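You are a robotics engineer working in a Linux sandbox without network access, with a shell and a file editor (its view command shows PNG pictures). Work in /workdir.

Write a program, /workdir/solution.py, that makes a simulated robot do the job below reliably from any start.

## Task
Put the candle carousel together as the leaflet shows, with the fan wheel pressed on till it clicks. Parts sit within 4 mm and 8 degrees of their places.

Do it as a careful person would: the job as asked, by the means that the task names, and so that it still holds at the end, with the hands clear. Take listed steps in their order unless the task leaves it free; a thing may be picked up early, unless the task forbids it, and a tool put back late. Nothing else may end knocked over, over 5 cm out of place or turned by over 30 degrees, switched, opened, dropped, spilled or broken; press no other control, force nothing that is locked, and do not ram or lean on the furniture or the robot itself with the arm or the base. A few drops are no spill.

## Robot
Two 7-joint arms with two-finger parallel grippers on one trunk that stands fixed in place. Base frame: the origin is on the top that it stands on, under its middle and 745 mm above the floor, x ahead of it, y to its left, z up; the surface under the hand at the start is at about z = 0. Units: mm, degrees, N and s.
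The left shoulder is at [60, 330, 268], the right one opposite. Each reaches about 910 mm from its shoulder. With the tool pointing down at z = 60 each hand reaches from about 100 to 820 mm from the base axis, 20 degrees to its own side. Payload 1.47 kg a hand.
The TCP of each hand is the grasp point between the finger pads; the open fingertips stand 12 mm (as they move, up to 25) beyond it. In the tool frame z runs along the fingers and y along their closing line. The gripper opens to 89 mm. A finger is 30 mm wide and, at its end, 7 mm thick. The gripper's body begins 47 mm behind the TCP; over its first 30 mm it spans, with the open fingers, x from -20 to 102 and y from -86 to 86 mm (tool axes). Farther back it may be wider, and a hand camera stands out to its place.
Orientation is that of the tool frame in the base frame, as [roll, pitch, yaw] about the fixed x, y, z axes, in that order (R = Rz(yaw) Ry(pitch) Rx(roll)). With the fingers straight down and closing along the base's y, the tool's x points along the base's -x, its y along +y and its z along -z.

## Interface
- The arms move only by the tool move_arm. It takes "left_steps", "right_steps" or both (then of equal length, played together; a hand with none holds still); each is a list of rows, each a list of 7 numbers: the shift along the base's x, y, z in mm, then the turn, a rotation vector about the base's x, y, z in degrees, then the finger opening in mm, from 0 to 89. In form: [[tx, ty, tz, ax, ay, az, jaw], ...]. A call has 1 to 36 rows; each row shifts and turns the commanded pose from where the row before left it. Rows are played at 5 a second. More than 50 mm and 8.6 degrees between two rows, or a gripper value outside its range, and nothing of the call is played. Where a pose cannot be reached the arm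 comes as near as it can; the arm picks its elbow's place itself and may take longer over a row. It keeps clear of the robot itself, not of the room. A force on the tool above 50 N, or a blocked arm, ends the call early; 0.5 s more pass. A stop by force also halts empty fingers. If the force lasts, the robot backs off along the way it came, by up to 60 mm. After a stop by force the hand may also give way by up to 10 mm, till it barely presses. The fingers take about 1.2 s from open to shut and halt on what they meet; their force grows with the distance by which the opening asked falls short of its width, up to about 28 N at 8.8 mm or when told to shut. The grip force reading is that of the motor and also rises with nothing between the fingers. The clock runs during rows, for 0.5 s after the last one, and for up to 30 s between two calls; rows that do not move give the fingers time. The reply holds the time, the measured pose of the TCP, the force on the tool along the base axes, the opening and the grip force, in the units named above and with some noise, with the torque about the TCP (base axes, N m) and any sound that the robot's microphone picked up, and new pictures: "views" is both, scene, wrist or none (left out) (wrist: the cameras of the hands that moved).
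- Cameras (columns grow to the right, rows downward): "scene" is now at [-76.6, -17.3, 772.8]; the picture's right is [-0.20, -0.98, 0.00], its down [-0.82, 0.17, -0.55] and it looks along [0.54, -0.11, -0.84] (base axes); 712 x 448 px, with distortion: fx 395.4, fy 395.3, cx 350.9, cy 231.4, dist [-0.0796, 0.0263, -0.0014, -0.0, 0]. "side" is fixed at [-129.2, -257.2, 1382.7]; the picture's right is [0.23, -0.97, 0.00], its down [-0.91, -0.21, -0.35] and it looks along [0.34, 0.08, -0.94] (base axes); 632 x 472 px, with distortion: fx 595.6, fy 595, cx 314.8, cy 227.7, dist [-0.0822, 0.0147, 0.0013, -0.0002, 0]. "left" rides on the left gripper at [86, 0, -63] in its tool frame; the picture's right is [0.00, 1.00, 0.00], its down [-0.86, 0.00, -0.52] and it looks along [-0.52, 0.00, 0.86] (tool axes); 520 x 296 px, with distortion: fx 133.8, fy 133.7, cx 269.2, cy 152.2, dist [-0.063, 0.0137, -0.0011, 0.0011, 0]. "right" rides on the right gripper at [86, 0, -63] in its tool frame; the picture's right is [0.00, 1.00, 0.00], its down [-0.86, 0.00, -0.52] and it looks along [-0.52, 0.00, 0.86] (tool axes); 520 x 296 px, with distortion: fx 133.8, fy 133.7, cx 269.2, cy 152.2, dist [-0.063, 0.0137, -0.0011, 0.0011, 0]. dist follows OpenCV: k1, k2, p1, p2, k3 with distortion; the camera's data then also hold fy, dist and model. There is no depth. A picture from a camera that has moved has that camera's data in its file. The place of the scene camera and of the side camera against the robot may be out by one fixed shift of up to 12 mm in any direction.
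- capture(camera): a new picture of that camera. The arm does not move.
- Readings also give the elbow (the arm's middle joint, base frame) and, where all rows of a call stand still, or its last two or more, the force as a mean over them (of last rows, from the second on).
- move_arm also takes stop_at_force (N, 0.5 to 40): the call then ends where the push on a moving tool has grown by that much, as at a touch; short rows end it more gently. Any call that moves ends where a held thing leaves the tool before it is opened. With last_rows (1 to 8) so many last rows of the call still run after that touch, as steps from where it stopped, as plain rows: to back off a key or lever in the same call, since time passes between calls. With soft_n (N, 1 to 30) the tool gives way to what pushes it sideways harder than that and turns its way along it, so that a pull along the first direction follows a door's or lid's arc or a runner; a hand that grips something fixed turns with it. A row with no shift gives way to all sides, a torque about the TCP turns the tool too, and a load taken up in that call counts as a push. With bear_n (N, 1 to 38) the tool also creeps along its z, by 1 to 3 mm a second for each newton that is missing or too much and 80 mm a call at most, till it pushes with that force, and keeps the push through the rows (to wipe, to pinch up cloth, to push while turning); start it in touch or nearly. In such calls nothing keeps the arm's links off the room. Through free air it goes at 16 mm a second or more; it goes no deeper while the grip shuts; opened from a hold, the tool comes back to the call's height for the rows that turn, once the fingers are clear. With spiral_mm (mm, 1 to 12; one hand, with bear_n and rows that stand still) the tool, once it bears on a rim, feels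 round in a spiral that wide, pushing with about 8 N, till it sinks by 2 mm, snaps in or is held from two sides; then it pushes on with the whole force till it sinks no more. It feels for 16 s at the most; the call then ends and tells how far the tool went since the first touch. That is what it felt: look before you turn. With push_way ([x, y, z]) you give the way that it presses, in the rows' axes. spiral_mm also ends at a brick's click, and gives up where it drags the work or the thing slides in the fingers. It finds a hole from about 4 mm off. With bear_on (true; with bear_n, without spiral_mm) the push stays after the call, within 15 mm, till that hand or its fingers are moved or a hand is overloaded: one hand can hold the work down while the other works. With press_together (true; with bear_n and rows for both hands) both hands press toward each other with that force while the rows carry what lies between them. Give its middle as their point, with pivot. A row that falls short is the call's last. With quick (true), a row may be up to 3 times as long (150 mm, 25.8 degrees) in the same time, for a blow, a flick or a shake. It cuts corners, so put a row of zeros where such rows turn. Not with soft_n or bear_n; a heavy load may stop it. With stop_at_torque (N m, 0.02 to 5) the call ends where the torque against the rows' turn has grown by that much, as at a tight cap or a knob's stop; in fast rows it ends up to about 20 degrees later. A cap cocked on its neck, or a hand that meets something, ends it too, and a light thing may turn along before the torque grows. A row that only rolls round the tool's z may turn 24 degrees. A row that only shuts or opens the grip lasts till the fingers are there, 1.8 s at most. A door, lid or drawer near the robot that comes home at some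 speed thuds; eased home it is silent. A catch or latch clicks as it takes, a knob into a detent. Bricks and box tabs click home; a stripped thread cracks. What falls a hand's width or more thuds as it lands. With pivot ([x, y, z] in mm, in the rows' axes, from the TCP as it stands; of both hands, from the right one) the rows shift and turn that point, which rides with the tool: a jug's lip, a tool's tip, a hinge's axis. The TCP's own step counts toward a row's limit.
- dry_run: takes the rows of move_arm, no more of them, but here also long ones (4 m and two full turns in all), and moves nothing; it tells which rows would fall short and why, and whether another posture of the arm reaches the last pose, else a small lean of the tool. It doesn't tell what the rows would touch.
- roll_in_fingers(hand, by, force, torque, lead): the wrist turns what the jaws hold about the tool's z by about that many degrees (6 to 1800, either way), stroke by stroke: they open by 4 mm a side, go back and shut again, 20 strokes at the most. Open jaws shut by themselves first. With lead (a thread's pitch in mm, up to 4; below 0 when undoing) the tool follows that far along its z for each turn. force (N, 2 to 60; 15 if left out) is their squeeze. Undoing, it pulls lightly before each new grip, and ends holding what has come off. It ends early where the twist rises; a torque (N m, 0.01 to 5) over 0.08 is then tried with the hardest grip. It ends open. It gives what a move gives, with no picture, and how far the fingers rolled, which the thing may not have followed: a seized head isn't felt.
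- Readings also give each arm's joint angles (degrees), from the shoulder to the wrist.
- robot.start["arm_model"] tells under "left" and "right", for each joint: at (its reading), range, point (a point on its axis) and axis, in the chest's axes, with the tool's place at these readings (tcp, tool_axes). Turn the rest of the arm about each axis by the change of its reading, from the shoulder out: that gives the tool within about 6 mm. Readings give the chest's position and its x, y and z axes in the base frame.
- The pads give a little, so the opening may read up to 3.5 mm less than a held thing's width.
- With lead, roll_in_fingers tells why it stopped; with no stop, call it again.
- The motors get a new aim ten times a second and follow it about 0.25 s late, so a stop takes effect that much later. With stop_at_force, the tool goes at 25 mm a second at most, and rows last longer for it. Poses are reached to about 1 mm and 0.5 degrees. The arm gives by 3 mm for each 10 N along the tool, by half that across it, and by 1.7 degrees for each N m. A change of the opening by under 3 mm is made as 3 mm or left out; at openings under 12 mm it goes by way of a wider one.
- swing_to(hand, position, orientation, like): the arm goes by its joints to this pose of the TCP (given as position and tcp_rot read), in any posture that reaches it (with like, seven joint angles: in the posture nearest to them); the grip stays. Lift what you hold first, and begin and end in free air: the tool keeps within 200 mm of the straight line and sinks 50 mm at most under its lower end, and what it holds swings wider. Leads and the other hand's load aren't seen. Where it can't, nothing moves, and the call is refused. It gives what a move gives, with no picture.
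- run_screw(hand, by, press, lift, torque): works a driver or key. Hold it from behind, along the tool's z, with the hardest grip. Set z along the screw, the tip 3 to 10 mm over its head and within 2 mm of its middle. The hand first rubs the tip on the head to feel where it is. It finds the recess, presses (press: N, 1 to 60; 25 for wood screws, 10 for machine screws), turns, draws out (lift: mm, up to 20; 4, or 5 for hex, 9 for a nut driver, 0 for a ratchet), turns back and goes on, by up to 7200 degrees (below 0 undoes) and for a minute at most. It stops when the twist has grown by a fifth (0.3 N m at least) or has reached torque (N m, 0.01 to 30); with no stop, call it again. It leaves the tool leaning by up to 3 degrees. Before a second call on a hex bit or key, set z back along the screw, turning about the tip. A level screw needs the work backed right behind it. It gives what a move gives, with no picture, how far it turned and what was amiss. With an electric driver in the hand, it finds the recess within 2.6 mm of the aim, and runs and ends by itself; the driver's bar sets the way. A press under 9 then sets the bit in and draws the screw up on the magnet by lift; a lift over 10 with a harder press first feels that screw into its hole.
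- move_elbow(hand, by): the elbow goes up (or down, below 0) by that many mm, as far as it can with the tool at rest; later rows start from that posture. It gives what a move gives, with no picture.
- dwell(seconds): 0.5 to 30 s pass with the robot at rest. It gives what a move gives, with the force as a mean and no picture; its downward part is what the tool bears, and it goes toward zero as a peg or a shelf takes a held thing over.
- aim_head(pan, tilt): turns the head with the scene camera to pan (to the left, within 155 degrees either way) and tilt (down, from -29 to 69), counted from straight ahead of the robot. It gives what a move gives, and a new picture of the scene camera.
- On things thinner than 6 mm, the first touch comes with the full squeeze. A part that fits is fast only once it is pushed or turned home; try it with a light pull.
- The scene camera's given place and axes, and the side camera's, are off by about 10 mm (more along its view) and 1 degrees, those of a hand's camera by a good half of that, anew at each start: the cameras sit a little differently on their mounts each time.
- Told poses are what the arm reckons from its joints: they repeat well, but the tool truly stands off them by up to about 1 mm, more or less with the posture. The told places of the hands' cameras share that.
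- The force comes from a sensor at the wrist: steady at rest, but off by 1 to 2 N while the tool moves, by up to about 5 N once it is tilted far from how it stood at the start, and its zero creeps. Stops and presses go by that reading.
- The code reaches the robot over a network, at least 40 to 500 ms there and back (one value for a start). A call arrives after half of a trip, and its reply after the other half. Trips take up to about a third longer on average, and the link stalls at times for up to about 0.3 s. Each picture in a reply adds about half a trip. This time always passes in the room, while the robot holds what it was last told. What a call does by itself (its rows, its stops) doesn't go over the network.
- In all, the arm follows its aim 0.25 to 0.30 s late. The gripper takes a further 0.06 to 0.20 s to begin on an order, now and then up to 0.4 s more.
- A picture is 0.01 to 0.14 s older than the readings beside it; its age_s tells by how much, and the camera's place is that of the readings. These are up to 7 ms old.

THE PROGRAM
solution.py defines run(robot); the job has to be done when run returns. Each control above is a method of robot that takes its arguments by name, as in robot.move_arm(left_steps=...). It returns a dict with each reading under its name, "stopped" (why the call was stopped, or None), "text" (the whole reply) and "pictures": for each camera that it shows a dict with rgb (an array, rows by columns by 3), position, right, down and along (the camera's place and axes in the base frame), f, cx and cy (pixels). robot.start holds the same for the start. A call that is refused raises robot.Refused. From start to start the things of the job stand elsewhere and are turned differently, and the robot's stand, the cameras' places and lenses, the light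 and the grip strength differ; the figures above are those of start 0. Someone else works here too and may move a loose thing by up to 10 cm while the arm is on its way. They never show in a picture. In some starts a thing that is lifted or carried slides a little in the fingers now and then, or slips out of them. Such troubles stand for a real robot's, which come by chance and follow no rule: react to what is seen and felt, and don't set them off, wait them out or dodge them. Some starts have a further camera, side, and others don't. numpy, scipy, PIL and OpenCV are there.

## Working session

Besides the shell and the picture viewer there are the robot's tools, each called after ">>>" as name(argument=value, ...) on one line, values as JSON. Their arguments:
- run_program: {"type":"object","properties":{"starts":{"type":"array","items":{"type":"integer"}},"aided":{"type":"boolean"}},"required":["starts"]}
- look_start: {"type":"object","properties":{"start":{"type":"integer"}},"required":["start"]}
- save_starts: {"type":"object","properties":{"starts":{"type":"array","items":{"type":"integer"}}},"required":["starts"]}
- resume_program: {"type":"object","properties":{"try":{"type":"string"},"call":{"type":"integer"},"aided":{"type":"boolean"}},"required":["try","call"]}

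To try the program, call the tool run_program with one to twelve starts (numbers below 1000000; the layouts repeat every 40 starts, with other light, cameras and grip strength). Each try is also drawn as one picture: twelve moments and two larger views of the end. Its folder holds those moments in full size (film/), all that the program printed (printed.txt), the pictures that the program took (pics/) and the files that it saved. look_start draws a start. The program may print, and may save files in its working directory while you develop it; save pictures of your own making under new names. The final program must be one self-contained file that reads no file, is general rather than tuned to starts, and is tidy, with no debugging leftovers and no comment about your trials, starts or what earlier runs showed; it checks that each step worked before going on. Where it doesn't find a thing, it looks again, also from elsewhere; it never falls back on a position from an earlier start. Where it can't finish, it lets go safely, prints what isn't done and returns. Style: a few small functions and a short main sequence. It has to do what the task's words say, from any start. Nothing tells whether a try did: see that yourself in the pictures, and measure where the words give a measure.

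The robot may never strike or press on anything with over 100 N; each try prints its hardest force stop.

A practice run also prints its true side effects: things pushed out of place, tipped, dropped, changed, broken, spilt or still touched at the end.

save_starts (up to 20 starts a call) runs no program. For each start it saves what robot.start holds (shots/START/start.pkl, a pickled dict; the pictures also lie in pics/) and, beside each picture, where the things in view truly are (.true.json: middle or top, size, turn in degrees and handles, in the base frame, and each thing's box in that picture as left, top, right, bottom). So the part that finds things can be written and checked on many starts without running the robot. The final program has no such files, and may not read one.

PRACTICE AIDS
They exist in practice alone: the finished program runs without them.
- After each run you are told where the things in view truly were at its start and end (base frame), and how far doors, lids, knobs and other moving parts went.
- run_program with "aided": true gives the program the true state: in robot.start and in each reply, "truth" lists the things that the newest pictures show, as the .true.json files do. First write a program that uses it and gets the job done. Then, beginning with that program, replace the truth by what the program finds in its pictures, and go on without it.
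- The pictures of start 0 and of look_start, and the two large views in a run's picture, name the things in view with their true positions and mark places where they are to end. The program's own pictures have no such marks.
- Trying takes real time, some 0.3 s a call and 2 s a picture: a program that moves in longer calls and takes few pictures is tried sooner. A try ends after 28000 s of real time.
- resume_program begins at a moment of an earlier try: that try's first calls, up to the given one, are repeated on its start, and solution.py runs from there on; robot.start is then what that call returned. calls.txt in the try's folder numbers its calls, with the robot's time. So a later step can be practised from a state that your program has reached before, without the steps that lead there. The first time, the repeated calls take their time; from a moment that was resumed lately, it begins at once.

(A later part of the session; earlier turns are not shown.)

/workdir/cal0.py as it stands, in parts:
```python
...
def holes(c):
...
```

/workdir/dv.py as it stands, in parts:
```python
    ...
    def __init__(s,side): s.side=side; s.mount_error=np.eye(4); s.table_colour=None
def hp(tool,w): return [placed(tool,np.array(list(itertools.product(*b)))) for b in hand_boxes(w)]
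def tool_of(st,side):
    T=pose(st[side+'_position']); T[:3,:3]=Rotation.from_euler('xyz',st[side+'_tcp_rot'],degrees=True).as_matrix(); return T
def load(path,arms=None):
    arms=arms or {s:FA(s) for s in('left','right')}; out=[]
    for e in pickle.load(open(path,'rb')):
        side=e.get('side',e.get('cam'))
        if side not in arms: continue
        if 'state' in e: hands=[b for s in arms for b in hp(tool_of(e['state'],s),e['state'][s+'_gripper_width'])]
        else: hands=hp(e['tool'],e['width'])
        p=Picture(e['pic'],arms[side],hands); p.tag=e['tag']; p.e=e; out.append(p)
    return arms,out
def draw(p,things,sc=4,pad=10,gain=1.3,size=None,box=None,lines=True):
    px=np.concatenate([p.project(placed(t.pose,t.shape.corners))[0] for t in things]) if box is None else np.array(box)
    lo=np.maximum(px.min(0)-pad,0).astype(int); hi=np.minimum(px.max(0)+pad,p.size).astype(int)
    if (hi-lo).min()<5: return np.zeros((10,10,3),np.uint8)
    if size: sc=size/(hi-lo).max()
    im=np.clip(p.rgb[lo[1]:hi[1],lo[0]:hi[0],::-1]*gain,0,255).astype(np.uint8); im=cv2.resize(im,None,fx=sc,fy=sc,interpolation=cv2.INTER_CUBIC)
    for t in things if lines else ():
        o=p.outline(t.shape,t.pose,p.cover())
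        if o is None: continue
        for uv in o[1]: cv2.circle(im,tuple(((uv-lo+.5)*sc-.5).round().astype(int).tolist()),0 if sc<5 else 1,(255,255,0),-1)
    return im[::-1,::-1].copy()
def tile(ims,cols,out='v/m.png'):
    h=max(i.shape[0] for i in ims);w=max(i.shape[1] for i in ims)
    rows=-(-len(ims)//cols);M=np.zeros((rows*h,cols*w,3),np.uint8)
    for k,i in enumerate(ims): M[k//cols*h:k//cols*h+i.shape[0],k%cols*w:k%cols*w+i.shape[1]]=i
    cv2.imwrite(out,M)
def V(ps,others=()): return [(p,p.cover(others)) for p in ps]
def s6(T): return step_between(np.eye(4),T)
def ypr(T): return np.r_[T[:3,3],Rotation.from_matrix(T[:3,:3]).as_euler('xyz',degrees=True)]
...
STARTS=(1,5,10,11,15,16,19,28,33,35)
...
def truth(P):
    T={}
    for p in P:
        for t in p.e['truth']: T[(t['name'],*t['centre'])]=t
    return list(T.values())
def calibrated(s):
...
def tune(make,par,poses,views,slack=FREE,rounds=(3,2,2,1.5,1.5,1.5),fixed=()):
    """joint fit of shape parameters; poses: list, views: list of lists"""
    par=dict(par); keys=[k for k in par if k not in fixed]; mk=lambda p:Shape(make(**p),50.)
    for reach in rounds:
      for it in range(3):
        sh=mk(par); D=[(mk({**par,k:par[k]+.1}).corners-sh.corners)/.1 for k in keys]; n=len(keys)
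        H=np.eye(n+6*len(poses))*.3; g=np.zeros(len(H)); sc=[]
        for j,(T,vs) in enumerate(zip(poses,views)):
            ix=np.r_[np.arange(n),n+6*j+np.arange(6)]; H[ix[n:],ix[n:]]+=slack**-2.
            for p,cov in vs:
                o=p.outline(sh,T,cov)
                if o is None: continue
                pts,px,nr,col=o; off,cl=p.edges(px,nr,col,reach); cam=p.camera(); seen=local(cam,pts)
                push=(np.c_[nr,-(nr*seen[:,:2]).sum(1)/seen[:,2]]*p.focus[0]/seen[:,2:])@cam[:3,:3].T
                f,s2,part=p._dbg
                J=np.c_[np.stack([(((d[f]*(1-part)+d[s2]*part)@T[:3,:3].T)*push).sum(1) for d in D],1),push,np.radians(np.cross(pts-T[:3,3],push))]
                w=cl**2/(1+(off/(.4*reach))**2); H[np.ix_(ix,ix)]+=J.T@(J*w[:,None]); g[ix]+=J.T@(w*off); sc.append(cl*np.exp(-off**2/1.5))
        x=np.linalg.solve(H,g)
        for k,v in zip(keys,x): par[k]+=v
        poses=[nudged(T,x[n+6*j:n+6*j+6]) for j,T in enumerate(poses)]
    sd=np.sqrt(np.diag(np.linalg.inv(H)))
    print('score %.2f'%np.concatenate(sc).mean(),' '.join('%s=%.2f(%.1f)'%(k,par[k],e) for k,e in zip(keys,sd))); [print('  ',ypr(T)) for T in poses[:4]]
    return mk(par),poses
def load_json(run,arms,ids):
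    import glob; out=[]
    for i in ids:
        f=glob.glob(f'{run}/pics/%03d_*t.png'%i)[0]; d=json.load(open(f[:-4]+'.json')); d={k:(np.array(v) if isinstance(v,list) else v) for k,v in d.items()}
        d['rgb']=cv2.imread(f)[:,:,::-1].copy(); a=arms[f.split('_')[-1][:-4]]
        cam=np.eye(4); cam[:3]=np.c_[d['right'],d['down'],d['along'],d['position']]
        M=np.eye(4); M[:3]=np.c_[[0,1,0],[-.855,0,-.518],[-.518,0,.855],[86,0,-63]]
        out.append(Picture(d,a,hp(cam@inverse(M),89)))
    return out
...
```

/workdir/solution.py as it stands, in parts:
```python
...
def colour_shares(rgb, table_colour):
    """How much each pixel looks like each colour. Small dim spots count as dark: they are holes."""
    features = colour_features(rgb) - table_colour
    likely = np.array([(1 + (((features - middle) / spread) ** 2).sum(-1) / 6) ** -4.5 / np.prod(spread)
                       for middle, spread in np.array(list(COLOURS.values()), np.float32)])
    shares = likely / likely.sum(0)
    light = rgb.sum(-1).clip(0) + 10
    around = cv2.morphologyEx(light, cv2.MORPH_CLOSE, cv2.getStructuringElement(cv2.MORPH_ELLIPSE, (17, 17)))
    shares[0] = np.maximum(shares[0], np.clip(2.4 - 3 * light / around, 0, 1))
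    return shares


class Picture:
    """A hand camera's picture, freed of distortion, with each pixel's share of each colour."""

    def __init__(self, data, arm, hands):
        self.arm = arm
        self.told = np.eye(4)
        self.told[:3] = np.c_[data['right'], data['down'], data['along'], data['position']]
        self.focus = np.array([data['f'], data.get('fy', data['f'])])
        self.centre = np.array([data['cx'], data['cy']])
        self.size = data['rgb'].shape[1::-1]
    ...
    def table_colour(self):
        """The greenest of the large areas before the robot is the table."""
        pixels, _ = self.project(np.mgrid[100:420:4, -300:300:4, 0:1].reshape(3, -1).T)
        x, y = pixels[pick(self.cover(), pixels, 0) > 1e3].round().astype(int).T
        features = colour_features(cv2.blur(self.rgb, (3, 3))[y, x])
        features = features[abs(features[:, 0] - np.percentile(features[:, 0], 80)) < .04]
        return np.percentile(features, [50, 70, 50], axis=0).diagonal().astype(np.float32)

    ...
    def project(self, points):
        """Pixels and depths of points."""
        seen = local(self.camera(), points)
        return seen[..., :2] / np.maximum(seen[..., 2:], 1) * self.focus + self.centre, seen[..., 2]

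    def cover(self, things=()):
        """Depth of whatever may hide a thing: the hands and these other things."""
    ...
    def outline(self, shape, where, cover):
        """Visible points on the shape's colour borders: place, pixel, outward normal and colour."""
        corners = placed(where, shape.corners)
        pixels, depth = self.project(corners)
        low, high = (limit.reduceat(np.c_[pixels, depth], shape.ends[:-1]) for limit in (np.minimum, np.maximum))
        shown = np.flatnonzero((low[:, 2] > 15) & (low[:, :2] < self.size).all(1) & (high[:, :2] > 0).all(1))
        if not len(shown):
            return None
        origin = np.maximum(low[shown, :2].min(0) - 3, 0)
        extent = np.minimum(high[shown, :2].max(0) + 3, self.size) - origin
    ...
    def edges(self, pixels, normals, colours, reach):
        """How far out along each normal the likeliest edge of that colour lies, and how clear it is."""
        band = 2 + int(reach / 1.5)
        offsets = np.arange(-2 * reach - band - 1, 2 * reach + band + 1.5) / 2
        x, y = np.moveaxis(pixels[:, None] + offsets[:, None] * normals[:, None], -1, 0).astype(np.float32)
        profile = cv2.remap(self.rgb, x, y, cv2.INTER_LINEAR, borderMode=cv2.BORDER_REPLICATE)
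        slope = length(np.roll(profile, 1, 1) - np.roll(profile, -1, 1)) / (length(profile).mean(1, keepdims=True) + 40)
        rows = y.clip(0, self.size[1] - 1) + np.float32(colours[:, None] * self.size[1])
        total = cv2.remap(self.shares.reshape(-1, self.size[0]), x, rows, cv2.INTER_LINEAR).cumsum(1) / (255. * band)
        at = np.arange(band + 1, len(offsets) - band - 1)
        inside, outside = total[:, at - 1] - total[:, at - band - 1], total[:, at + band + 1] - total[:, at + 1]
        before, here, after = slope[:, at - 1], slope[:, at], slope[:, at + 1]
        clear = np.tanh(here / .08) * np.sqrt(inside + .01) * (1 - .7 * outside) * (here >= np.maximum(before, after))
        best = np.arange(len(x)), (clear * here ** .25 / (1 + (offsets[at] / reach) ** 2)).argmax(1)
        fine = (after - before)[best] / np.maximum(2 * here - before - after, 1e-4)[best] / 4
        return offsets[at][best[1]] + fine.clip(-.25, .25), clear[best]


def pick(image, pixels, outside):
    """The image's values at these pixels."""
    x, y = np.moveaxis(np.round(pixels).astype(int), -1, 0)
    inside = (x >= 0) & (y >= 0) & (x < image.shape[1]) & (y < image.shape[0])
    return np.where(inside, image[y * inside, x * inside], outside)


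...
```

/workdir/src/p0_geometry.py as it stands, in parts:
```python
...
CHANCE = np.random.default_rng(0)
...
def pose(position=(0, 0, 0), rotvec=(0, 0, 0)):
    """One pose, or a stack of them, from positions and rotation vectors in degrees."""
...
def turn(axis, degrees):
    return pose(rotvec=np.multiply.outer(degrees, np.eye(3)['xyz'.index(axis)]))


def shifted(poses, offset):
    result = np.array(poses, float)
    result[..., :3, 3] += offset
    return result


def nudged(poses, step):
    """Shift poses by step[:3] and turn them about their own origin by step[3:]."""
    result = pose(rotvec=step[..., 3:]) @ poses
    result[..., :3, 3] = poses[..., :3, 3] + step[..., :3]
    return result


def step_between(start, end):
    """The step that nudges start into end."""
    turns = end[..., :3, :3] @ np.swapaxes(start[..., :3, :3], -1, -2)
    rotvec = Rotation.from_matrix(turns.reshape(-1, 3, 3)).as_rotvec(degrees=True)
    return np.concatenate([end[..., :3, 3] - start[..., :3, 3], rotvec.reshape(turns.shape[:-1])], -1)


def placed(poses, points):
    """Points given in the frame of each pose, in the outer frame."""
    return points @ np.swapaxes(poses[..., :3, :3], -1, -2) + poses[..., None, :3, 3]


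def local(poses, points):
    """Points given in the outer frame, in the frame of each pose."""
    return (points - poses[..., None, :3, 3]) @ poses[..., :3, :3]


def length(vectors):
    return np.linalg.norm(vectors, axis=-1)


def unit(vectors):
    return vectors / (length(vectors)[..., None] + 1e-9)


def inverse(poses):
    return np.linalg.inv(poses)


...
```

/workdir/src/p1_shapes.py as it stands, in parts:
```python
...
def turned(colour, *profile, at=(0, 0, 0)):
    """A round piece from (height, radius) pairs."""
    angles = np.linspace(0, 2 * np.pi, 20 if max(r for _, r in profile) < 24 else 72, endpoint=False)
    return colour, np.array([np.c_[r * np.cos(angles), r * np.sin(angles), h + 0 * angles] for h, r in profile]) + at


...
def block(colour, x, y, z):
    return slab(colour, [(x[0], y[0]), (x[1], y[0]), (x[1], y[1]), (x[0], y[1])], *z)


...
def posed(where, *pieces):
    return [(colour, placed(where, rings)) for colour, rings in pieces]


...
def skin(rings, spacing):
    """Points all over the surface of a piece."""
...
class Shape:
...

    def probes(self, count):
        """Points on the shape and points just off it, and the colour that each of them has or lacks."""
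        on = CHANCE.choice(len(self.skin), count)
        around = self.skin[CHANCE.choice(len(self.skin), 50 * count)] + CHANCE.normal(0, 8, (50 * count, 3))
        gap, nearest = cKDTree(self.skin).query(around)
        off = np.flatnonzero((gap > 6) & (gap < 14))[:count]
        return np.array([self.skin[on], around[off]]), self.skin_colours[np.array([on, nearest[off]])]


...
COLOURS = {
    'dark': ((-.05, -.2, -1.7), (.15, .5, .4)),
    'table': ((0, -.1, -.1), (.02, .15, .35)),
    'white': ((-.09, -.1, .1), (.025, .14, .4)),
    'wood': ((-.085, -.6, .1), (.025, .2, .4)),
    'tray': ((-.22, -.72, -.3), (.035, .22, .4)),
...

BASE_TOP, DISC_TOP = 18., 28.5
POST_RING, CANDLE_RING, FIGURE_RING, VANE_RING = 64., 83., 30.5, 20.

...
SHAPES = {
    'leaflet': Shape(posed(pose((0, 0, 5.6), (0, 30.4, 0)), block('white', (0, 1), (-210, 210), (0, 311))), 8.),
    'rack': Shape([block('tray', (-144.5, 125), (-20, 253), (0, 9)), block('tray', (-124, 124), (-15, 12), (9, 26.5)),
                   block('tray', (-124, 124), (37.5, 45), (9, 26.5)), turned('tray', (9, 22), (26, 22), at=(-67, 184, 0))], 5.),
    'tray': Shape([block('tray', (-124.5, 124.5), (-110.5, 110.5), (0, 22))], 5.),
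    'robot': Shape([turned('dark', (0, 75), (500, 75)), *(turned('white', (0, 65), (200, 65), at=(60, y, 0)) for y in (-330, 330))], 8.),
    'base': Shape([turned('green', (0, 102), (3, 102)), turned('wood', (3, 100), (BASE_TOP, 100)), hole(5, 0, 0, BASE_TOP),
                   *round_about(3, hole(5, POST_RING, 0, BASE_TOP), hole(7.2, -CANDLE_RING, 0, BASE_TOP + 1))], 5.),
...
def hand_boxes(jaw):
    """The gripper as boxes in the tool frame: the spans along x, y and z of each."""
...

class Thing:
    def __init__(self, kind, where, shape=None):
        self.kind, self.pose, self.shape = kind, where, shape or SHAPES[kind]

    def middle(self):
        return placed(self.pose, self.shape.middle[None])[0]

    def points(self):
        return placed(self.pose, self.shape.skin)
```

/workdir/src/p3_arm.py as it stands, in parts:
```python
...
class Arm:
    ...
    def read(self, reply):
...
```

View /workdir/v/m.png

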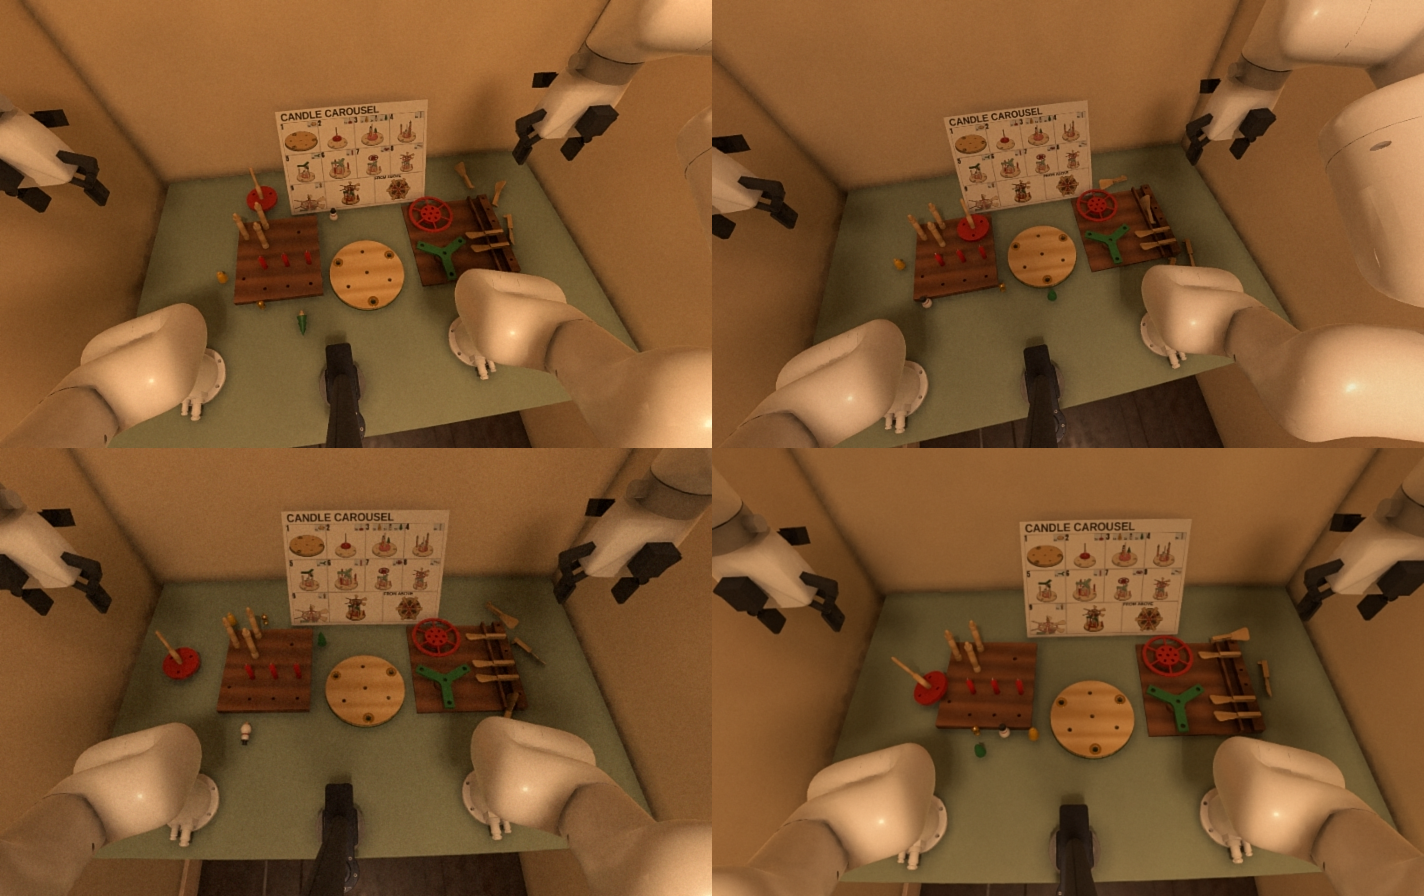

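```bash
cd /workdir; cat > src/p2_vision.py <<'E'


# ---------------------------------------------------------------- pictures

def colour_features(rgb):
    red, green, blue = np.moveaxis(np.log(np.maximum(rgb, 0) + 6), -1, 0)
    return np.stack([green - red - (blue - red) / 3, blue - red, red], -1)


def colour_shares(rgb, table_colour):
    """How much each pixel looks like each colour. Small dim spots count as dark: they are holes."""
    features = colour_features(rgb) - table_colour
    likely = np.array([(1 + (((features - middle) / spread) ** 2).sum(-1) / 6) ** -4.5 / np.prod(spread)
                       for middle, spread in np.array(list(COLOURS.values()), np.float32)])
    shares = likely / likely.sum(0)
    light = rgb.sum(-1).clip(0) + 10
    around = cv2.morphologyEx(light, cv2.MORPH_CLOSE, cv2.getStructuringElement(cv2.MORPH_ELLIPSE, (17, 17)))
    shares[0] = np.maximum(shares[0], np.clip(2.4 - 3 * light / around, 0, 1))
    return shares


def pick(image, pixels, outside):
    """The image's values at these pixels."""
    x, y = np.moveaxis(np.round(pixels).astype(int), -1, 0)
    inside = (x >= 0) & (y >= 0) & (x < image.shape[1]) & (y < image.shape[0])
    return np.where(inside, image[y * inside, x * inside], outside)


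class Picture:
    """A hand camera's picture, freed of distortion, with each pixel's share of each colour."""

    def __init__(self, data, arm):
        self.arm, self.tool, self.width = arm, arm.tool, arm.width
        self.told = np.eye(4)
        self.told[:3] = np.c_[data['right'], data['down'], data['along'], data['position']]
        self.focus = np.array([data['f'], data.get('fy', data['f'])])
        self.centre = np.array([data['cx'], data['cy']])
        self.size = data['rgb'].shape[1::-1]
        lens = np.r_[np.c_[np.diag(self.focus), self.centre], [[0, 0, 1]]]
        maps = cv2.initUndistortRectifyMap(lens, np.array(data.get('dist', np.zeros(5))), None, lens, self.size, cv2.CV_32FC1)
        self.rgb = cv2.remap(data['rgb'].astype(np.float32), *maps, cv2.INTER_CUBIC, borderMode=cv2.BORDER_REPLICATE)
        if arm.table_colour is None:
            arm.table_colour = self.table_colour()
        self.shares = (255 * colour_shares(cv2.GaussianBlur(self.rgb, (0, 0), .5), arm.table_colour)).astype(np.uint8)

    def table_colour(self):
        """The greenest of the large areas before the robot is the table."""
        pixels, _ = self.project(np.mgrid[100:420:4, -300:300:4, 0:1].reshape(3, -1).T)
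        x, y = pixels[pick(self.hand_depths(), pixels, 0) > 1e3].round().astype(int).T
        features = colour_features(cv2.blur(self.rgb, (3, 3))[y, x])
        features = features[abs(features[:, 0] - np.percentile(features[:, 0], 80)) < .04]
        return np.percentile(features, [50, 70, 50], axis=0).diagonal().astype(np.float32)

    def camera(self):
        return self.told @ self.arm.mount_error

    def project(self, points):
        """Pixels and depths of points."""
        seen = local(self.camera(), points)
        return seen[..., :2] / np.maximum(seen[..., 2:], 1) * self.focus + self.centre, seen[..., 2]

    def hand_depths(self):
        depths = np.full(self.size[::-1], 1e4, np.float32)
        for pixels, depth in zip(*self.project(placed(self.tool, box_corners(hand_boxes(self.width))))):
            if depth.min() > 5:
                cv2.fillConvexPoly(depths, cv2.convexHull(pixels.round().astype(np.int32)), 20)
        return cv2.erode(depths, np.ones((3, 3)))

    def edges(self, pixels, normals, colours, reach):
        """How far out along each normal the likeliest edge of that colour lies, and how clear it is."""
        band = 2 + int(reach / 1.5)
        offsets = np.arange(-2 * reach - band - 1, 2 * reach + band + 1.5) / 2
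        x, y = np.moveaxis(pixels[:, None] + offsets[:, None] * normals[:, None], -1, 0).astype(np.float32)
        profile = cv2.remap(self.rgb, x, y, cv2.INTER_LINEAR, borderMode=cv2.BORDER_REPLICATE)
        slope = length(np.roll(profile, 1, 1) - np.roll(profile, -1, 1)) / (length(profile).mean(1, keepdims=True) + 40)
        rows = y.clip(0, self.size[1] - 1) + np.float32(colours[:, None] * self.size[1])
        total = cv2.remap(self.shares.reshape(-1, self.size[0]), x, rows, cv2.INTER_LINEAR).cumsum(1) / (255. * band)
        at = np.arange(band + 1, len(offsets) - band - 1)
        inside, outside = total[:, at - 1] - total[:, at - band - 1], total[:, at + band + 1] - total[:, at + 1]
        before, here, after = slope[:, at - 1], slope[:, at], slope[:, at + 1]
        clear = np.tanh(here / .08) * np.sqrt(inside + .01) * (1 - .7 * outside) * (here >= np.maximum(before, after))
        best = np.arange(len(x)), (clear * here ** .25 / (1 + (offsets[at] / reach) ** 2)).argmax(1)
        fine = (after - before)[best] / np.maximum(2 * here - before - after, 1e-4)[best] / 4
        return offsets[at][best[1]] + fine.clip(-.25, .25), clear[best]


class View:
    """A picture with the depth and colour that the known things give each pixel."""

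    def __init__(self, picture, things, table=None):
        self.picture = picture
        nearest = np.full(picture.size[::-1], 8e4, np.float32)
        for thing in things:
            pixels, depth = picture.project(thing.points())
            shown = (depth > 20) & ((pixels > 0) & (pixels < np.array(picture.size) - 1)).all(1)
            codes = np.float32(8 * depth.round() + thing.shape.skin_colours)
            halves = (.8 * thing.shape.spacing * picture.focus[0] / depth + .6).astype(int).clip(1, 8)
            for half in np.unique(halves[shown]):
                layer, these = np.full_like(nearest, 8e4), shown & (halves == half)
                np.minimum.at(layer, tuple(pixels[these].round().astype(int).T[::-1]), codes[these])
                nearest = np.minimum(nearest, cv2.erode(layer, np.ones((2 * half + 1,) * 2)))
        self.depths = np.minimum(nearest // 8 + 5, picture.hand_depths())
        expected = np.where(nearest < 8e4, nearest % 8, TABLE).astype(int)
        plain = (expected != WHITE) & ((nearest < 8e4) | self.sees(table))
        self.usual = np.where(plain, np.take_along_axis(picture.shares, expected[None], 0)[0].clip(64), 255)

    def sees(self, table):
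        """Which pixels look at the table."""
        mask = np.full(self.depths.shape, table is None, np.uint8)
        if table is not None:
            pixels, depth = self.picture.project(np.linspace(table, np.roll(table, 1, 0), 60).reshape(-1, 3))
            cv2.fillConvexPoly(mask, cv2.convexHull(pixels[depth > 5].round().astype(np.int32)), 1)
        return mask > 0

    def outline(self, shape, where):
        """Visible points on the shape's colour borders: place, pixel, outward normal and colour."""
        picture = self.picture
        corners = placed(where, shape.corners)
        pixels, depth = picture.project(corners)
        low, high = (limit.reduceat(np.c_[pixels, depth], shape.ends[:-1]) for limit in (np.minimum, np.maximum))
        shown = np.flatnonzero((low[:, 2] > 15) & (low[:, :2] < picture.size).all(1) & (high[:, :2] > 0).all(1))
        if not len(shown):
            return None
        origin = np.maximum(low[shown, :2].min(0) - 3, 0)
        extent = np.minimum(high[shown, :2].max(0) + 3, picture.size) - origin
        canvas = np.full((3 * extent[::-1] + 2).astype(int), -1, np.int8)
        eye = local(where, picture.camera()[None, :3, 3])[0, 2]
        sides = []
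        for piece in shown[np.argsort(-abs(shape.heights[shown] - eye), kind='stable')]:
            drawn = (48 * (pixels[shape.ends[piece]:shape.ends[piece + 1]] - origin)).astype(np.int32)
            hull = cv2.convexHull(drawn, returnPoints=False)[:, 0]
            cv2.fillConvexPoly(canvas, drawn[hull], int(shape.colours[piece]), shift=4)
            hull = hull + shape.ends[piece]
            sides.append(np.c_[hull, np.append(hull[1:], hull[0]), 0 * hull + shape.colours[piece]])
        first, second, colours = np.concatenate(sides).T
        spans = pixels[second] - pixels[first]
        reached = np.append(0, np.cumsum(length(spans)))
        along = np.interp(np.arange(0, reached[-1] - .1, max(1., reached[-1] / 1500)), reached, np.arange(len(reached)))
        side, part = along.astype(int), along[:, None] % 1
        points = corners[first[side]] * (1 - part) + corners[second[side]] * part
        normals, colours = unit(spans[side, ::-1] * [1, -1]), colours[side]
        pixels, depth = picture.project(points)
        inner, outer = (pick(canvas, 3 * (pixels + way * normals - origin), -2) for way in (-.6, .9))
        keep = (inner == colours) & (outer != colours) & (outer != -2) & (pick(self.depths, pixels, 0) > depth)
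        keep &= ((pixels > 3) & (pixels < np.array(picture.size) - 4)).all(1)
        return (points[keep], pixels[keep], normals[keep], colours[keep]) if keep.sum() > 5 else None


def support(views, points, colours):
    """How much better the views agree with things of these colours at these points than with none."""
    logs = np.log(np.arange(25, 281), dtype=np.float32)
    total, weight = 0, 3e-6
    for view in views:
        pixels, depth = view.picture.project(points)
        x, y = (pixels[..., k].round().astype(int).clip(0, view.picture.size[k] - 1) for k in (0, 1))
        seen = (abs(pixels[..., 0] - x) + abs(pixels[..., 1] - y) <= 1) & (depth > 40) & (depth < view.depths[y, x])
        trust = seen / (depth ** 2 + 1)
        total = total + trust * (logs[view.picture.shares[colours, y, x]] - logs[view.usual[y, x]])
        weight = weight + trust
    return total / weight


FREE, UPRIGHT = np.array([30, 30, 30, 30, 30, 30.]), np.array([30, 30, .01, .01, .01, 30])


def fit(shape, where, views, reaches=(4, 3, 3, 2, 2, 1.5), slack=FREE, calibrate=False):
    """Fit a shape's outline to the edges in the views. Returns the pose and how well it fits.

    slack tells how far each shift and turn may stray. With calibrate the camera's mount is fitted too.
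    """
    start = where = where @ pose(shape.middle)
    score, arm = 0, views[0].picture.arm
    for reach in reaches:
        normal = np.diag((reach / np.r_[slack, 6, 6, 6, .7, .7, .7]) ** 2)
        pull = normal @ np.r_[step_between(where, start), step_between(arm.mount_error, np.eye(4))]
        merits = []
        for view in views:
            outline = view.outline(shape, where @ pose(-shape.middle))
            if outline is None:
                continue
            points, pixels, normals, colours = outline
            offset, clear = view.picture.edges(pixels, normals, colours, reach)
            camera = view.picture.camera()
            seen = local(camera, points)
            slope = np.c_[normals, -(normals * seen[:, :2]).sum(1) / seen[:, 2]] * view.picture.focus[0] / seen[:, 2:]
            push = slope @ camera[:3, :3].T
            jacobian = np.c_[push, np.radians(np.cross(points - where[:3, 3], push)),
                             -calibrate * np.c_[slope, np.radians(np.cross(seen, slope))]]
            weight = clear ** 2 / (1 + (offset / (.4 * reach)) ** 2)
            normal += jacobian.T @ (jacobian * weight[:, None])
            pull += jacobian.T @ (weight * offset)
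            merits.append(clear * np.exp(-offset ** 2 / 1.5))
        if not merits:
            return start @ pose(-shape.middle), 0.
        step = np.linalg.solve(normal, pull)
        where = nudged(where, step[:6])
        if calibrate:
            arm.mount_error = arm.mount_error @ pose(step[6:9], step[9:])
        score = np.concatenate(merits).sum() / (sum(map(len, merits)) + 10)
    return where @ pose(-shape.middle), score


def contrast(views, poses, probes, colours):
    """How well shapes at these poses fill their colours, and how little of those is left around them."""
    on, off = np.moveaxis(support(views, placed(poses[:, None], probes), colours), 1, 0)
    return (on - .5 * off.clip(-.6) - .3).mean(1)


def guesses(shape, fixed, views, low, high, count):
    """Random poses of a shape that put a point of it where its colour is seen."""
    main = np.bincount(shape.skin_colours).argmax()
    places = CHANCE.uniform(low, high, (min(int(np.prod(np.subtract(high, low)) / 300), 300000), 3))
    places[:, 2] *= CHANCE.choice([.15, 1], len(places))
    odds = support(views, places, main).clip(0) ** 2 + 1e-12
    places = places[CHANCE.choice(len(places), count, p=odds / odds.sum())]
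    yaw, roll, spin = CHANCE.uniform(-180, 180, (3, count))
    if fixed:
        poses = turn('z', yaw / 18)
    else:
        poses = turn('z', yaw) @ turn('x', np.choose(np.arange(count) % 4, [0, 0, 90, roll])) @ turn('z', spin * (shape is not SHAPES['vane']))
    anchors = CHANCE.choice(shape.skin[shape.skin_colours == main], count)
    return shifted(poses, (places - placed(poses, anchors[:, None])[:, 0]) * [1, 1, not fixed])


def search(kind, views, low, high, count=600):
    """The likeliest distinct poses of a thing inside a box, best first, found by trial and error."""
    shape, fixed = SHAPES[kind], kind in FURNITURE
    points, colours = shape.probes(60)
    poses = guesses(shape, fixed, views, low, high, count) @ pose(shape.middle)
    points = points - shape.middle
    merit = contrast(views, poses, points, colours)
    for size in np.geomspace(.3, .05, 48):
        best = np.argsort(-merit)[:max(40, int(.92 * len(merit)))]
        poses, merit = poses[best], merit[best]
        steps = CHANCE.normal(0, size, (len(poses), 6)) * ([.6 * shape.radius] * 3 + [40] * 3) * (CHANCE.random((len(poses), 6)) < .5)
        tried = nudged(poses, steps * ([1, 1, 0, 0, 0, .4] if fixed else 1))
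        gain = contrast(views, tried, points, colours) - merit
        poses[gain > 0], merit = tried[gain > 0], merit + gain.clip(0)
    found = []
    for k in np.argsort(-merit):
        if all(length(poses[k, :3, 3] - other[:3, 3]) > 15 for other, _ in found):
            found.append((poses[k], merit[k]))
    return [(where @ pose(-shape.middle), merit) for where, merit in found]
E
python - <<'E'
s=open('src/p1_shapes.py').read()
s=s.replace("\nBASE_TOP, DISC_TOP","TABLE, WHITE = 1, 2\nFURNITURE = 'base', 'rack', 'tray', 'leaflet'\n\nBASE_TOP, DISC_TOP",1)
s=s.replace("class Thing:",'''def box_corners(boxes):
    return boxes[:, [0, 1, 2], np.array(list(itertools.product((0, 1), repeat=3)))]


class Thing:''')
open('src/p1_shapes.py','w').write(s)
s=open('dv.py').read()
s=s.replace("def hp(tool,w): return [placed(tool,np.array(list(itertools.product(*b)))) for b in hand_boxes(w)]\n","")
s=s.replace("""        if 'state' in e: hands=[b for s in arms for b in hp(tool_of(e['state'],s),e['state'][s+'_gripper_width'])]
        else: hands=hp(e['tool'],e['width'])
        p=Picture(e['pic'],arms[side],hands);""","""        a=arms[side]; a.tool,a.width=(tool_of(e['state'],side),e['state'][side+'_gripper_width']) if 'state' in e else (e['tool'],e['width'])
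        p=Picture(e['pic'],a);""")
s=s.replace("o=p.outline(t.shape,t.pose,p.cover())","o=View(p,others).outline(t.shape,t.pose)").replace("lines=True)","lines=True,others=())")
s=s.replace("def V(ps,others=()): return [(p,p.cover(others)) for p in ps]","def V(ps,others=(),table=None): return [View(p,others,table) for p in ps]")
s=s.replace("for p,cov in vs:\n                o=p.outline(sh,T,cov)","for v in vs:\n                p=v.picture; o=v.outline(sh,T)").replace("f,s2,part=p._dbg","f,s2,part=v._dbg")
s=s.replace("out.append(Picture(d,a,hp(cam@inverse(M),89)))","a.tool,a.width=cam@inverse(M),89; out.append(Picture(d,a))")
open('dv.py','w').write(s)
E
cat > t.py <<'E'
from dv import *
cal={}
for s in STARTS:
    arms,P,out=calibrated(s); cal[s]={k:arms[k].mount_error for k in arms}; print(s,[(round(o[1],2),o[2][[0,1,5]]) for o in out.values()])
pickle.dump(cal,open('v/cal.pkl','wb'))
E
time python t.py
```

```text
1 [(np.float64(0.62), array([1.37, 0.06, 0.31])), (np.float64(0.63), array([0.23, 0.02, 0.24]))]
5 [(np.float64(0.69), array([ 0.69,  0.38, -0.05])), (np.float64(0.63), array([-0.79, -0.38, -0.  ]))]
10 [(np.float64(0.69), array([ 1.3 , -0.99, -0.14])), (np.float64(0.67), array([ 0.55, -0.52, -0.06]))]
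11 [(np.float64(0.68), array([-1.36,  0.76, -0.16])), (np.float64(0.62), array([-0.21,  0.81,  0.02]))]
15 [(np.float64(0.7), array([-1.01,  1.89, -0.39])), (np.float64(0.56), array([-0.31,  1.06, -0.41]))]
16 [(np.float64(0.72), array([ 1.96, -0.51, -0.06])), (np.float64(0.63), array([ 0.6 , -0.43, -0.06]))]
19 [(np.float64(0.72), array([ 1.61,  0.05, -0.08])), (np.float64(0.6), array([-0.08,  0.3 ,  0.12]))]
28 [(np.float64(0.67), array([ 1.28,  1.32, -0.4 ])), (np.float64(0.64), array([ 0.9 ,  1.05, -0.35]))]
33 [(np.float64(0.67), array([ 1.01, -0.32, -0.36])), (np.float64(0.66), array([-0.04, -0.3 , -0.4 ]))]
35 [(np.float64(0.72), array([1.15, 1.57, 0.26])), (np.float64(0.66), array([0.1 , 0.96, 0.32]))]
real	0m15.571s
user	0m15.571s
sys	0m0.569s
```

```bash
cd /workdir; cat >> src/p2_vision.py <<'E'


def find_table(pictures):
    """The corners of the table top."""
    grid = np.moveaxis(np.mgrid[-100:1000:5, -900:900:5, 0:1][..., 0], 0, -1)
    votes = 0
    for picture in pictures:
        pixels, depth = picture.project(grid)
        votes = votes + (pick(picture.shares[TABLE], pixels, 0) > 170) * (depth > 50)
    mask = cv2.morphologyEx(np.uint8(votes > 1), cv2.MORPH_OPEN, np.ones((5, 5)))
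    _, labels, sizes, _ = cv2.connectedComponentsWithStats(mask)
    top = grid[mask * (sizes[labels, 4] > 1000) > 0]
    return np.c_[cv2.boxPoints(cv2.minAreaRect(np.float32(top[:, :2]))), np.zeros(4)]
E
cat >> dv.py <<'E'
def survey(s):
    arms,P=load(f'runs/009_start{s}/log.pkl')
    for k,m in pickle.load(open('v/cal.pkl','rb'))[s].items(): arms[k].mount_error=m
    return [p for p in P if p.tag=='survey'],truth(P)
def full(p,things,sc=2,table=None):
    im=np.clip(p.rgb[...,::-1]*1.2,0,255).astype(np.uint8); im=cv2.resize(im,None,fx=sc,fy=sc,interpolation=cv2.INTER_CUBIC); v=View(p,[])
    for t in things:
        o=v.outline(t.shape,t.pose)
        if o is not None:
            for uv in o[1]: cv2.circle(im,tuple(((uv+.5)*sc-.5).round().astype(int).tolist()),0,(255,255,0),-1)
    if table is not None:
        px,d=p.project(np.linspace(table,np.roll(table,1,0),300).reshape(-1,3))
        for uv in px[d>20]: cv2.circle(im,tuple(((uv+.5)*sc-.5).round().astype(int).tolist()),0,(255,0,255),-1)
    return im
E
cat > t.py <<'E'
from dv import *
ims=[]
for s in STARTS:
    P,T=survey(s); t0=time.time(); table=find_table(P); things=[Thing('robot',np.eye(4))]; print(s,table[:,:2].round().ravel())
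    for kind in FURNITURE:
        vs=V(P,things,table); r=search(kind,vs,[100,-600,0],[750,600,30],300)
        W,sc=fit(SHAPES[kind],r[0][0],vs,(6,4,3,2,2,1.5),UPRIGHT); things.append(Thing(kind,W)); print('  ',kind,ypr(W)[[0,1,5]],'%.2f'%sc,[round(x[1],2) for x in r[:3]],'%.1f'%(time.time()-t0))
    if s in(1,16): ims+=[full(P[k],things,1.5,table) for k in (2,8)]
    if s==16: break
tile(ims,2)
E
time python t.py
```

```text
1 [-100.  520. -100. -740.  695. -740.  695.  520.]
   base [270.53 -96.74  17.78] 0.33 [np.float64(-0.31), np.float64(-0.51), np.float64(-0.51)] 0.6
   rack [ 359.83 -499.59   -0.02] 0.41 [np.float64(-0.0), np.float64(-0.14), np.float64(-0.15)] 1.1
   tray [351.81 139.05  -0.35] 0.48 [np.float64(0.13), np.float64(0.12), np.float64(0.05)] 1.7
   leaflet [ 514.29 -211.02   13.81] 0.00 [np.float64(-0.04), np.float64(-0.1), np.float64(-0.1)] 2.2
5 [-100. -745.  695. -745.  695.  520. -100.  520.]
   base [ 318.04 -107.02    6.94] 0.39 [np.float64(-0.19)] 0.6
   rack [350.62  48.83  -1.95] 0.16 [np.float64(0.08), np.float64(0.07), np.float64(0.04)] 1.1
   tray [ 354.92 -352.73    8.06] 0.14 [np.float64(-0.17), np.float64(-0.19), np.float64(-0.2)] 1.6
   leaflet [493.63 -80.29  21.21] 0.00 [np.float64(-0.15), np.float64(-0.18), np.float64(-0.21)] 2.1
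10 [ -50. -690.  745. -690.  745.  565.  -50.  565.]
   base [346.   -60.61  10.78] 0.41 [np.float64(-0.73), np.float64(-0.74), np.float64(-0.81)] 0.6
   rack [ 466.6  -376.33   21.59] 0.08 [np.float64(-0.09), np.float64(-0.12), np.float64(-0.14)] 1.2
   tray [401.58 188.82  -0.26] 0.53 [np.float64(-0.02), np.float64(-0.17), np.float64(-0.21)] 1.8
   leaflet [556.24   7.86  -4.08] 0.00 [np.float64(-0.12), np.float64(-0.16), np.float64(-0.18)] 2.4
11 [-100. -745.  695. -745.  695.  520. -100.  520.]
   base [ 294.05 -109.34    0.03] 0.52 [np.float64(-0.43), np.float64(-0.55), np.float64(-0.65)] 0.5
   rack [298.1   50.68   0.22] 0.10 [np.float64(-0.02), np.float64(-0.08), np.float64(-0.14)] 1.1
   tray [ 351.22 -350.41   -0.01] 0.28 [np.float64(0.01), np.float64(-0.05), np.float64(-0.09)] 1.6
   leaflet [ 483.42 -152.98   -3.6 ] 0.00 [np.float64(-0.04), np.float64(-0.06), np.float64(-0.08)] 2.1
15 [ -55. -690.  740. -690.  740.  570.  -55.  570.]
   base [342.22 -55.61   0.61] 0.53 [np.float64(-0.22)] 0.6
   rack [ 400.2  -418.17  -14.88] 0.12 [np.float64(0.04), np.float64(-0.11), np.float64(-0.12)] 1.1
   tray [396.12 185.3    0.15] 0.37 [np.float64(-0.02), np.float64(-0.04), np.float64(-0.08)] 1.6
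   leaflet [547.71 -48.73   9.41] 0.00 [np.float64(0.03), np.float64(-0.06), np.float64(-0.11)] 2.2
16 [ -50. -695.  745. -695.  745.  570.  -50.  570.]
   base [332.37 -64.36   2.8 ] 0.56 [np.float64(-0.25)] 0.6
   rack [384.18  70.21 -18.13] 0.07 [np.float64(-0.01), np.float64(-0.06), np.float64(-0.08)] 1.2
   tray [ 405.98 -301.01    0.12] 0.31 [np.float64(-0.14), np.float64(-0.15), np.float64(-0.19)] 1.7
   leaflet [ 542.89 -104.52   -4.69] 0.00 [np.float64(-0.16), np.float64(-0.19), np.float64(-0.19)] 2.2
real	0m19.103s
user	0m19.134s
sys	0m0.440s
```

```bash
cd /workdir; python - <<'E'
s=open('src/p1_shapes.py').read()
s=s.replace("Shape([turned('green', (0, 102), (3, 102)), turned('wood', (3, 100), (BASE_TOP, 100)), hole","Shape([turned('wood', (3, 100), (BASE_TOP, 100)), hole")
s=s.replace("Shape(posed(pose((0, 0, 5.6), (0, 30.4, 0)), block('white', (0, 1), (-210, 210), (0, 311))), 8.)",
"""Shape(posed(pose((0, 0, 5.6), (0, 30.4, 0)), *(block('white', (0, 1), (y, y + 70), (z, z + 78))
                                                              for y in range(-210, 210, 70) for z in range(0, 312, 78))), 8.)""")
s=s.replace("""        on = CHANCE.choice(len(self.skin), count)
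        around = self.skin[CHANCE.choice(len(self.skin), 50 * count)] + CHANCE.normal(0, 8, (50 * count, 3))
""","""        on = CHANCE.choice(len(self.skin), count)
        around = self.skin[CHANCE.choice(len(self.skin), 99 * count)] + CHANCE.normal(0, spread, (99 * count, 3))
""").replace("def probes(self, count):","def probes(self, count, spread):")
open('src/p1_shapes.py','w').write(s)
s=open('src/p2_vision.py').read()
s=s.replace("shape.probes(60)","shape.probes(300, (15, 15, 0)) if fixed else shape.probes(60, 8)")
open('src/p2_vision.py','w').write(s)
s=open('t.py').read()
s=s.replace("r=search(kind,vs,[100,-600,0],[750,600,30],300)","r=search(kind,vs,[100,-600 if kind!='tray' else things[1].pose[1,3],0],[750,600 if kind!='rack' else things[1].pose[1,3],30],100)")
s=s.replace("W,sc=fit(SHAPES[kind],r[0][0],vs,(6,4,3,2,2,1.5),UPRIGHT)","W,sc=max((fit(SHAPES[kind],r[0][0]@turn('z',y),vs,(8,6,4,3,2,2,1.5),UPRIGHT) for y in ((0,30,60,-30) if kind=='base' else (0,))),key=lambda x:x[1])")
s=s.replace("[round(x[1],2) for x in r[:3]]","np.array([x[1] for x in r[:3]])").replace("; print(s,table[:,:2].round().ravel())","; print(s,table[:,:2].max(0),table[:,1].mean())").replace("    if s==16: break\n","")
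s=s.replace("print('  ',kind,ypr(W)[[0,1,5]]","print('  ',kind,(ypr(W)[[0,1,5]]-[table[:,0].max(),table[:,1].mean(),0]).round()")
open('t.py','w').write(s)
E
time python t.py
```

```text
1 [695. 520.] -110.00006103515625
   base [-424.   13.    2.] 0.58 [ 0.55 -0.03 -0.19] 1.3
   rack [-335. -390.   -0.] 0.41 [ 0.06 -0.16 -0.23] 2.3
   tray [-343.  249.   -0.] 0.48 [ 0.6   0.13 -0.01] 3.3
   leaflet [-186.   -0.   -7.] 0.14 [-0.23 -0.24 -0.27] 4.5
5 [695. 520.] -112.5
   base [-377.    5.   -3.] 0.63 [ 0.65  0.05 -0.01] 1.3
   rack [-336. -382.    0.] 0.29 [ 0.   -0.19 -0.37] 2.3
   tray [-344.  252.   -0.] 0.50 [0.46 0.18 0.15] 3.3
   leaflet [-201.    3.   -0.] 0.72 [-0.2  -0.23 -0.25] 4.4
10 [745. 565.] -62.5
   base [-399.    2.   -0.] 0.66 [0.69 0.24 0.17] 1.3
   rack [-335. -387.   -0.] 0.42 [ 0.13 -0.27 -0.28] 2.2
   tray [-343.  251.   -0.] 0.53 [0.37 0.06 0.01] 3.2
   leaflet [-200.    1.   -0.] 0.67 [-0.22 -0.26 -0.28] 4.2
11 [695. 520.] -112.5
   base [-401.    3.    0.] 0.60 [0.57 0.02 0.  ] 1.2
   rack [-336. -386.    0.] 0.36 [ 0.03 -0.1  -0.25] 2.3
   tray [-346.  253.   -0.] 0.46 [ 0.36 -0.13 -0.14] 3.3
   leaflet [-202.    3.    0.] 0.72 [-0.21 -0.24 -0.28] 4.4
15 [740. 570.] -60.0
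   base [-398.    4.    1.] 0.64 [0.72 0.19 0.1 ] 1.2
   rack [-331. -384.   -0.] 0.27 [ 0.03 -0.11 -0.14] 2.2
   tray [-344.  245.    0.] 0.37 [0.35 0.12 0.09] 3.2
   leaflet [-197.   -9.    0.] 0.29 [-0.15 -0.18 -0.22] 4.2
16 [745. 570.] -62.5
   base [-413.   -2.    3.] 0.65 [ 0.68  0.13 -0.08] 1.2
   rack [-335. -382.    0.] 0.33 [ 0.04 -0.04 -0.2 ] 2.3
   tray [-344.  252.   -0.] 0.54 [0.63 0.15 0.12] 3.3
   leaflet [-163.   -4.    3.] 0.11 [-0.24 -0.25 -0.25] 4.4
19 [745. 570.] -60.0
   base [-399.    0.   -0.] 0.60 [0.7  0.11 0.01] 1.3
   rack [-335. -388.    0.] 0.28 [ 0.13 -0.12 -0.16] 2.3
   tray [-353.  240.   -4.] 0.45 [ 0.6  -0.13] 3.4
   leaflet [-201.    0.   -0.] 0.61 [-0.24 -0.28 -0.29] 4.6
28 [745. 570.] -60.0
   base [-447.    9.    2.] 0.65 [0.64 0.05 0.02] 1.3
   rack [-353. -375.   -0.] 0.34 [ 0.02 -0.19 -0.32] 2.3
   tray [-344.  266.   -2.] 0.48 [0.54 0.27 0.2 ] 3.4
   leaflet [-193.  -35.   -0.] 0.69 [-0.15 -0.25 -0.25] 4.5
33 [695. 520.] -110.00006103515625
   base [-361.   -3.   -3.] 0.62 [0.61 0.07 0.03] 1.3
   rack [-369. -381.    1.] 0.37 [ 0.04 -0.2  -0.22] 2.3
   tray [-343.  250.   -0.] 0.44 [ 0.37  0.09 -0.04] 3.4
   leaflet [-197.    1.   -1.] 0.68 [-0.22 -0.29 -0.31] 4.6
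35 [745. 570.] -60.00006103515625
   base [-356.   -9.   -1.] 0.64 [0.68 0.29 0.25] 1.3
   rack [-336. -388.    0.] 0.41 [ 0.02 -0.23 -0.25] 2.3
   tray [-345.  250.   -1.] 0.45 [ 0.4   0.08 -0.08] 3.4
   leaflet [-197.    2.   -2.] 0.33 [-0.17 -0.23 -0.24] 4.5
real	0m53.429s
user	0m53.618s
sys	0m0.444s
```

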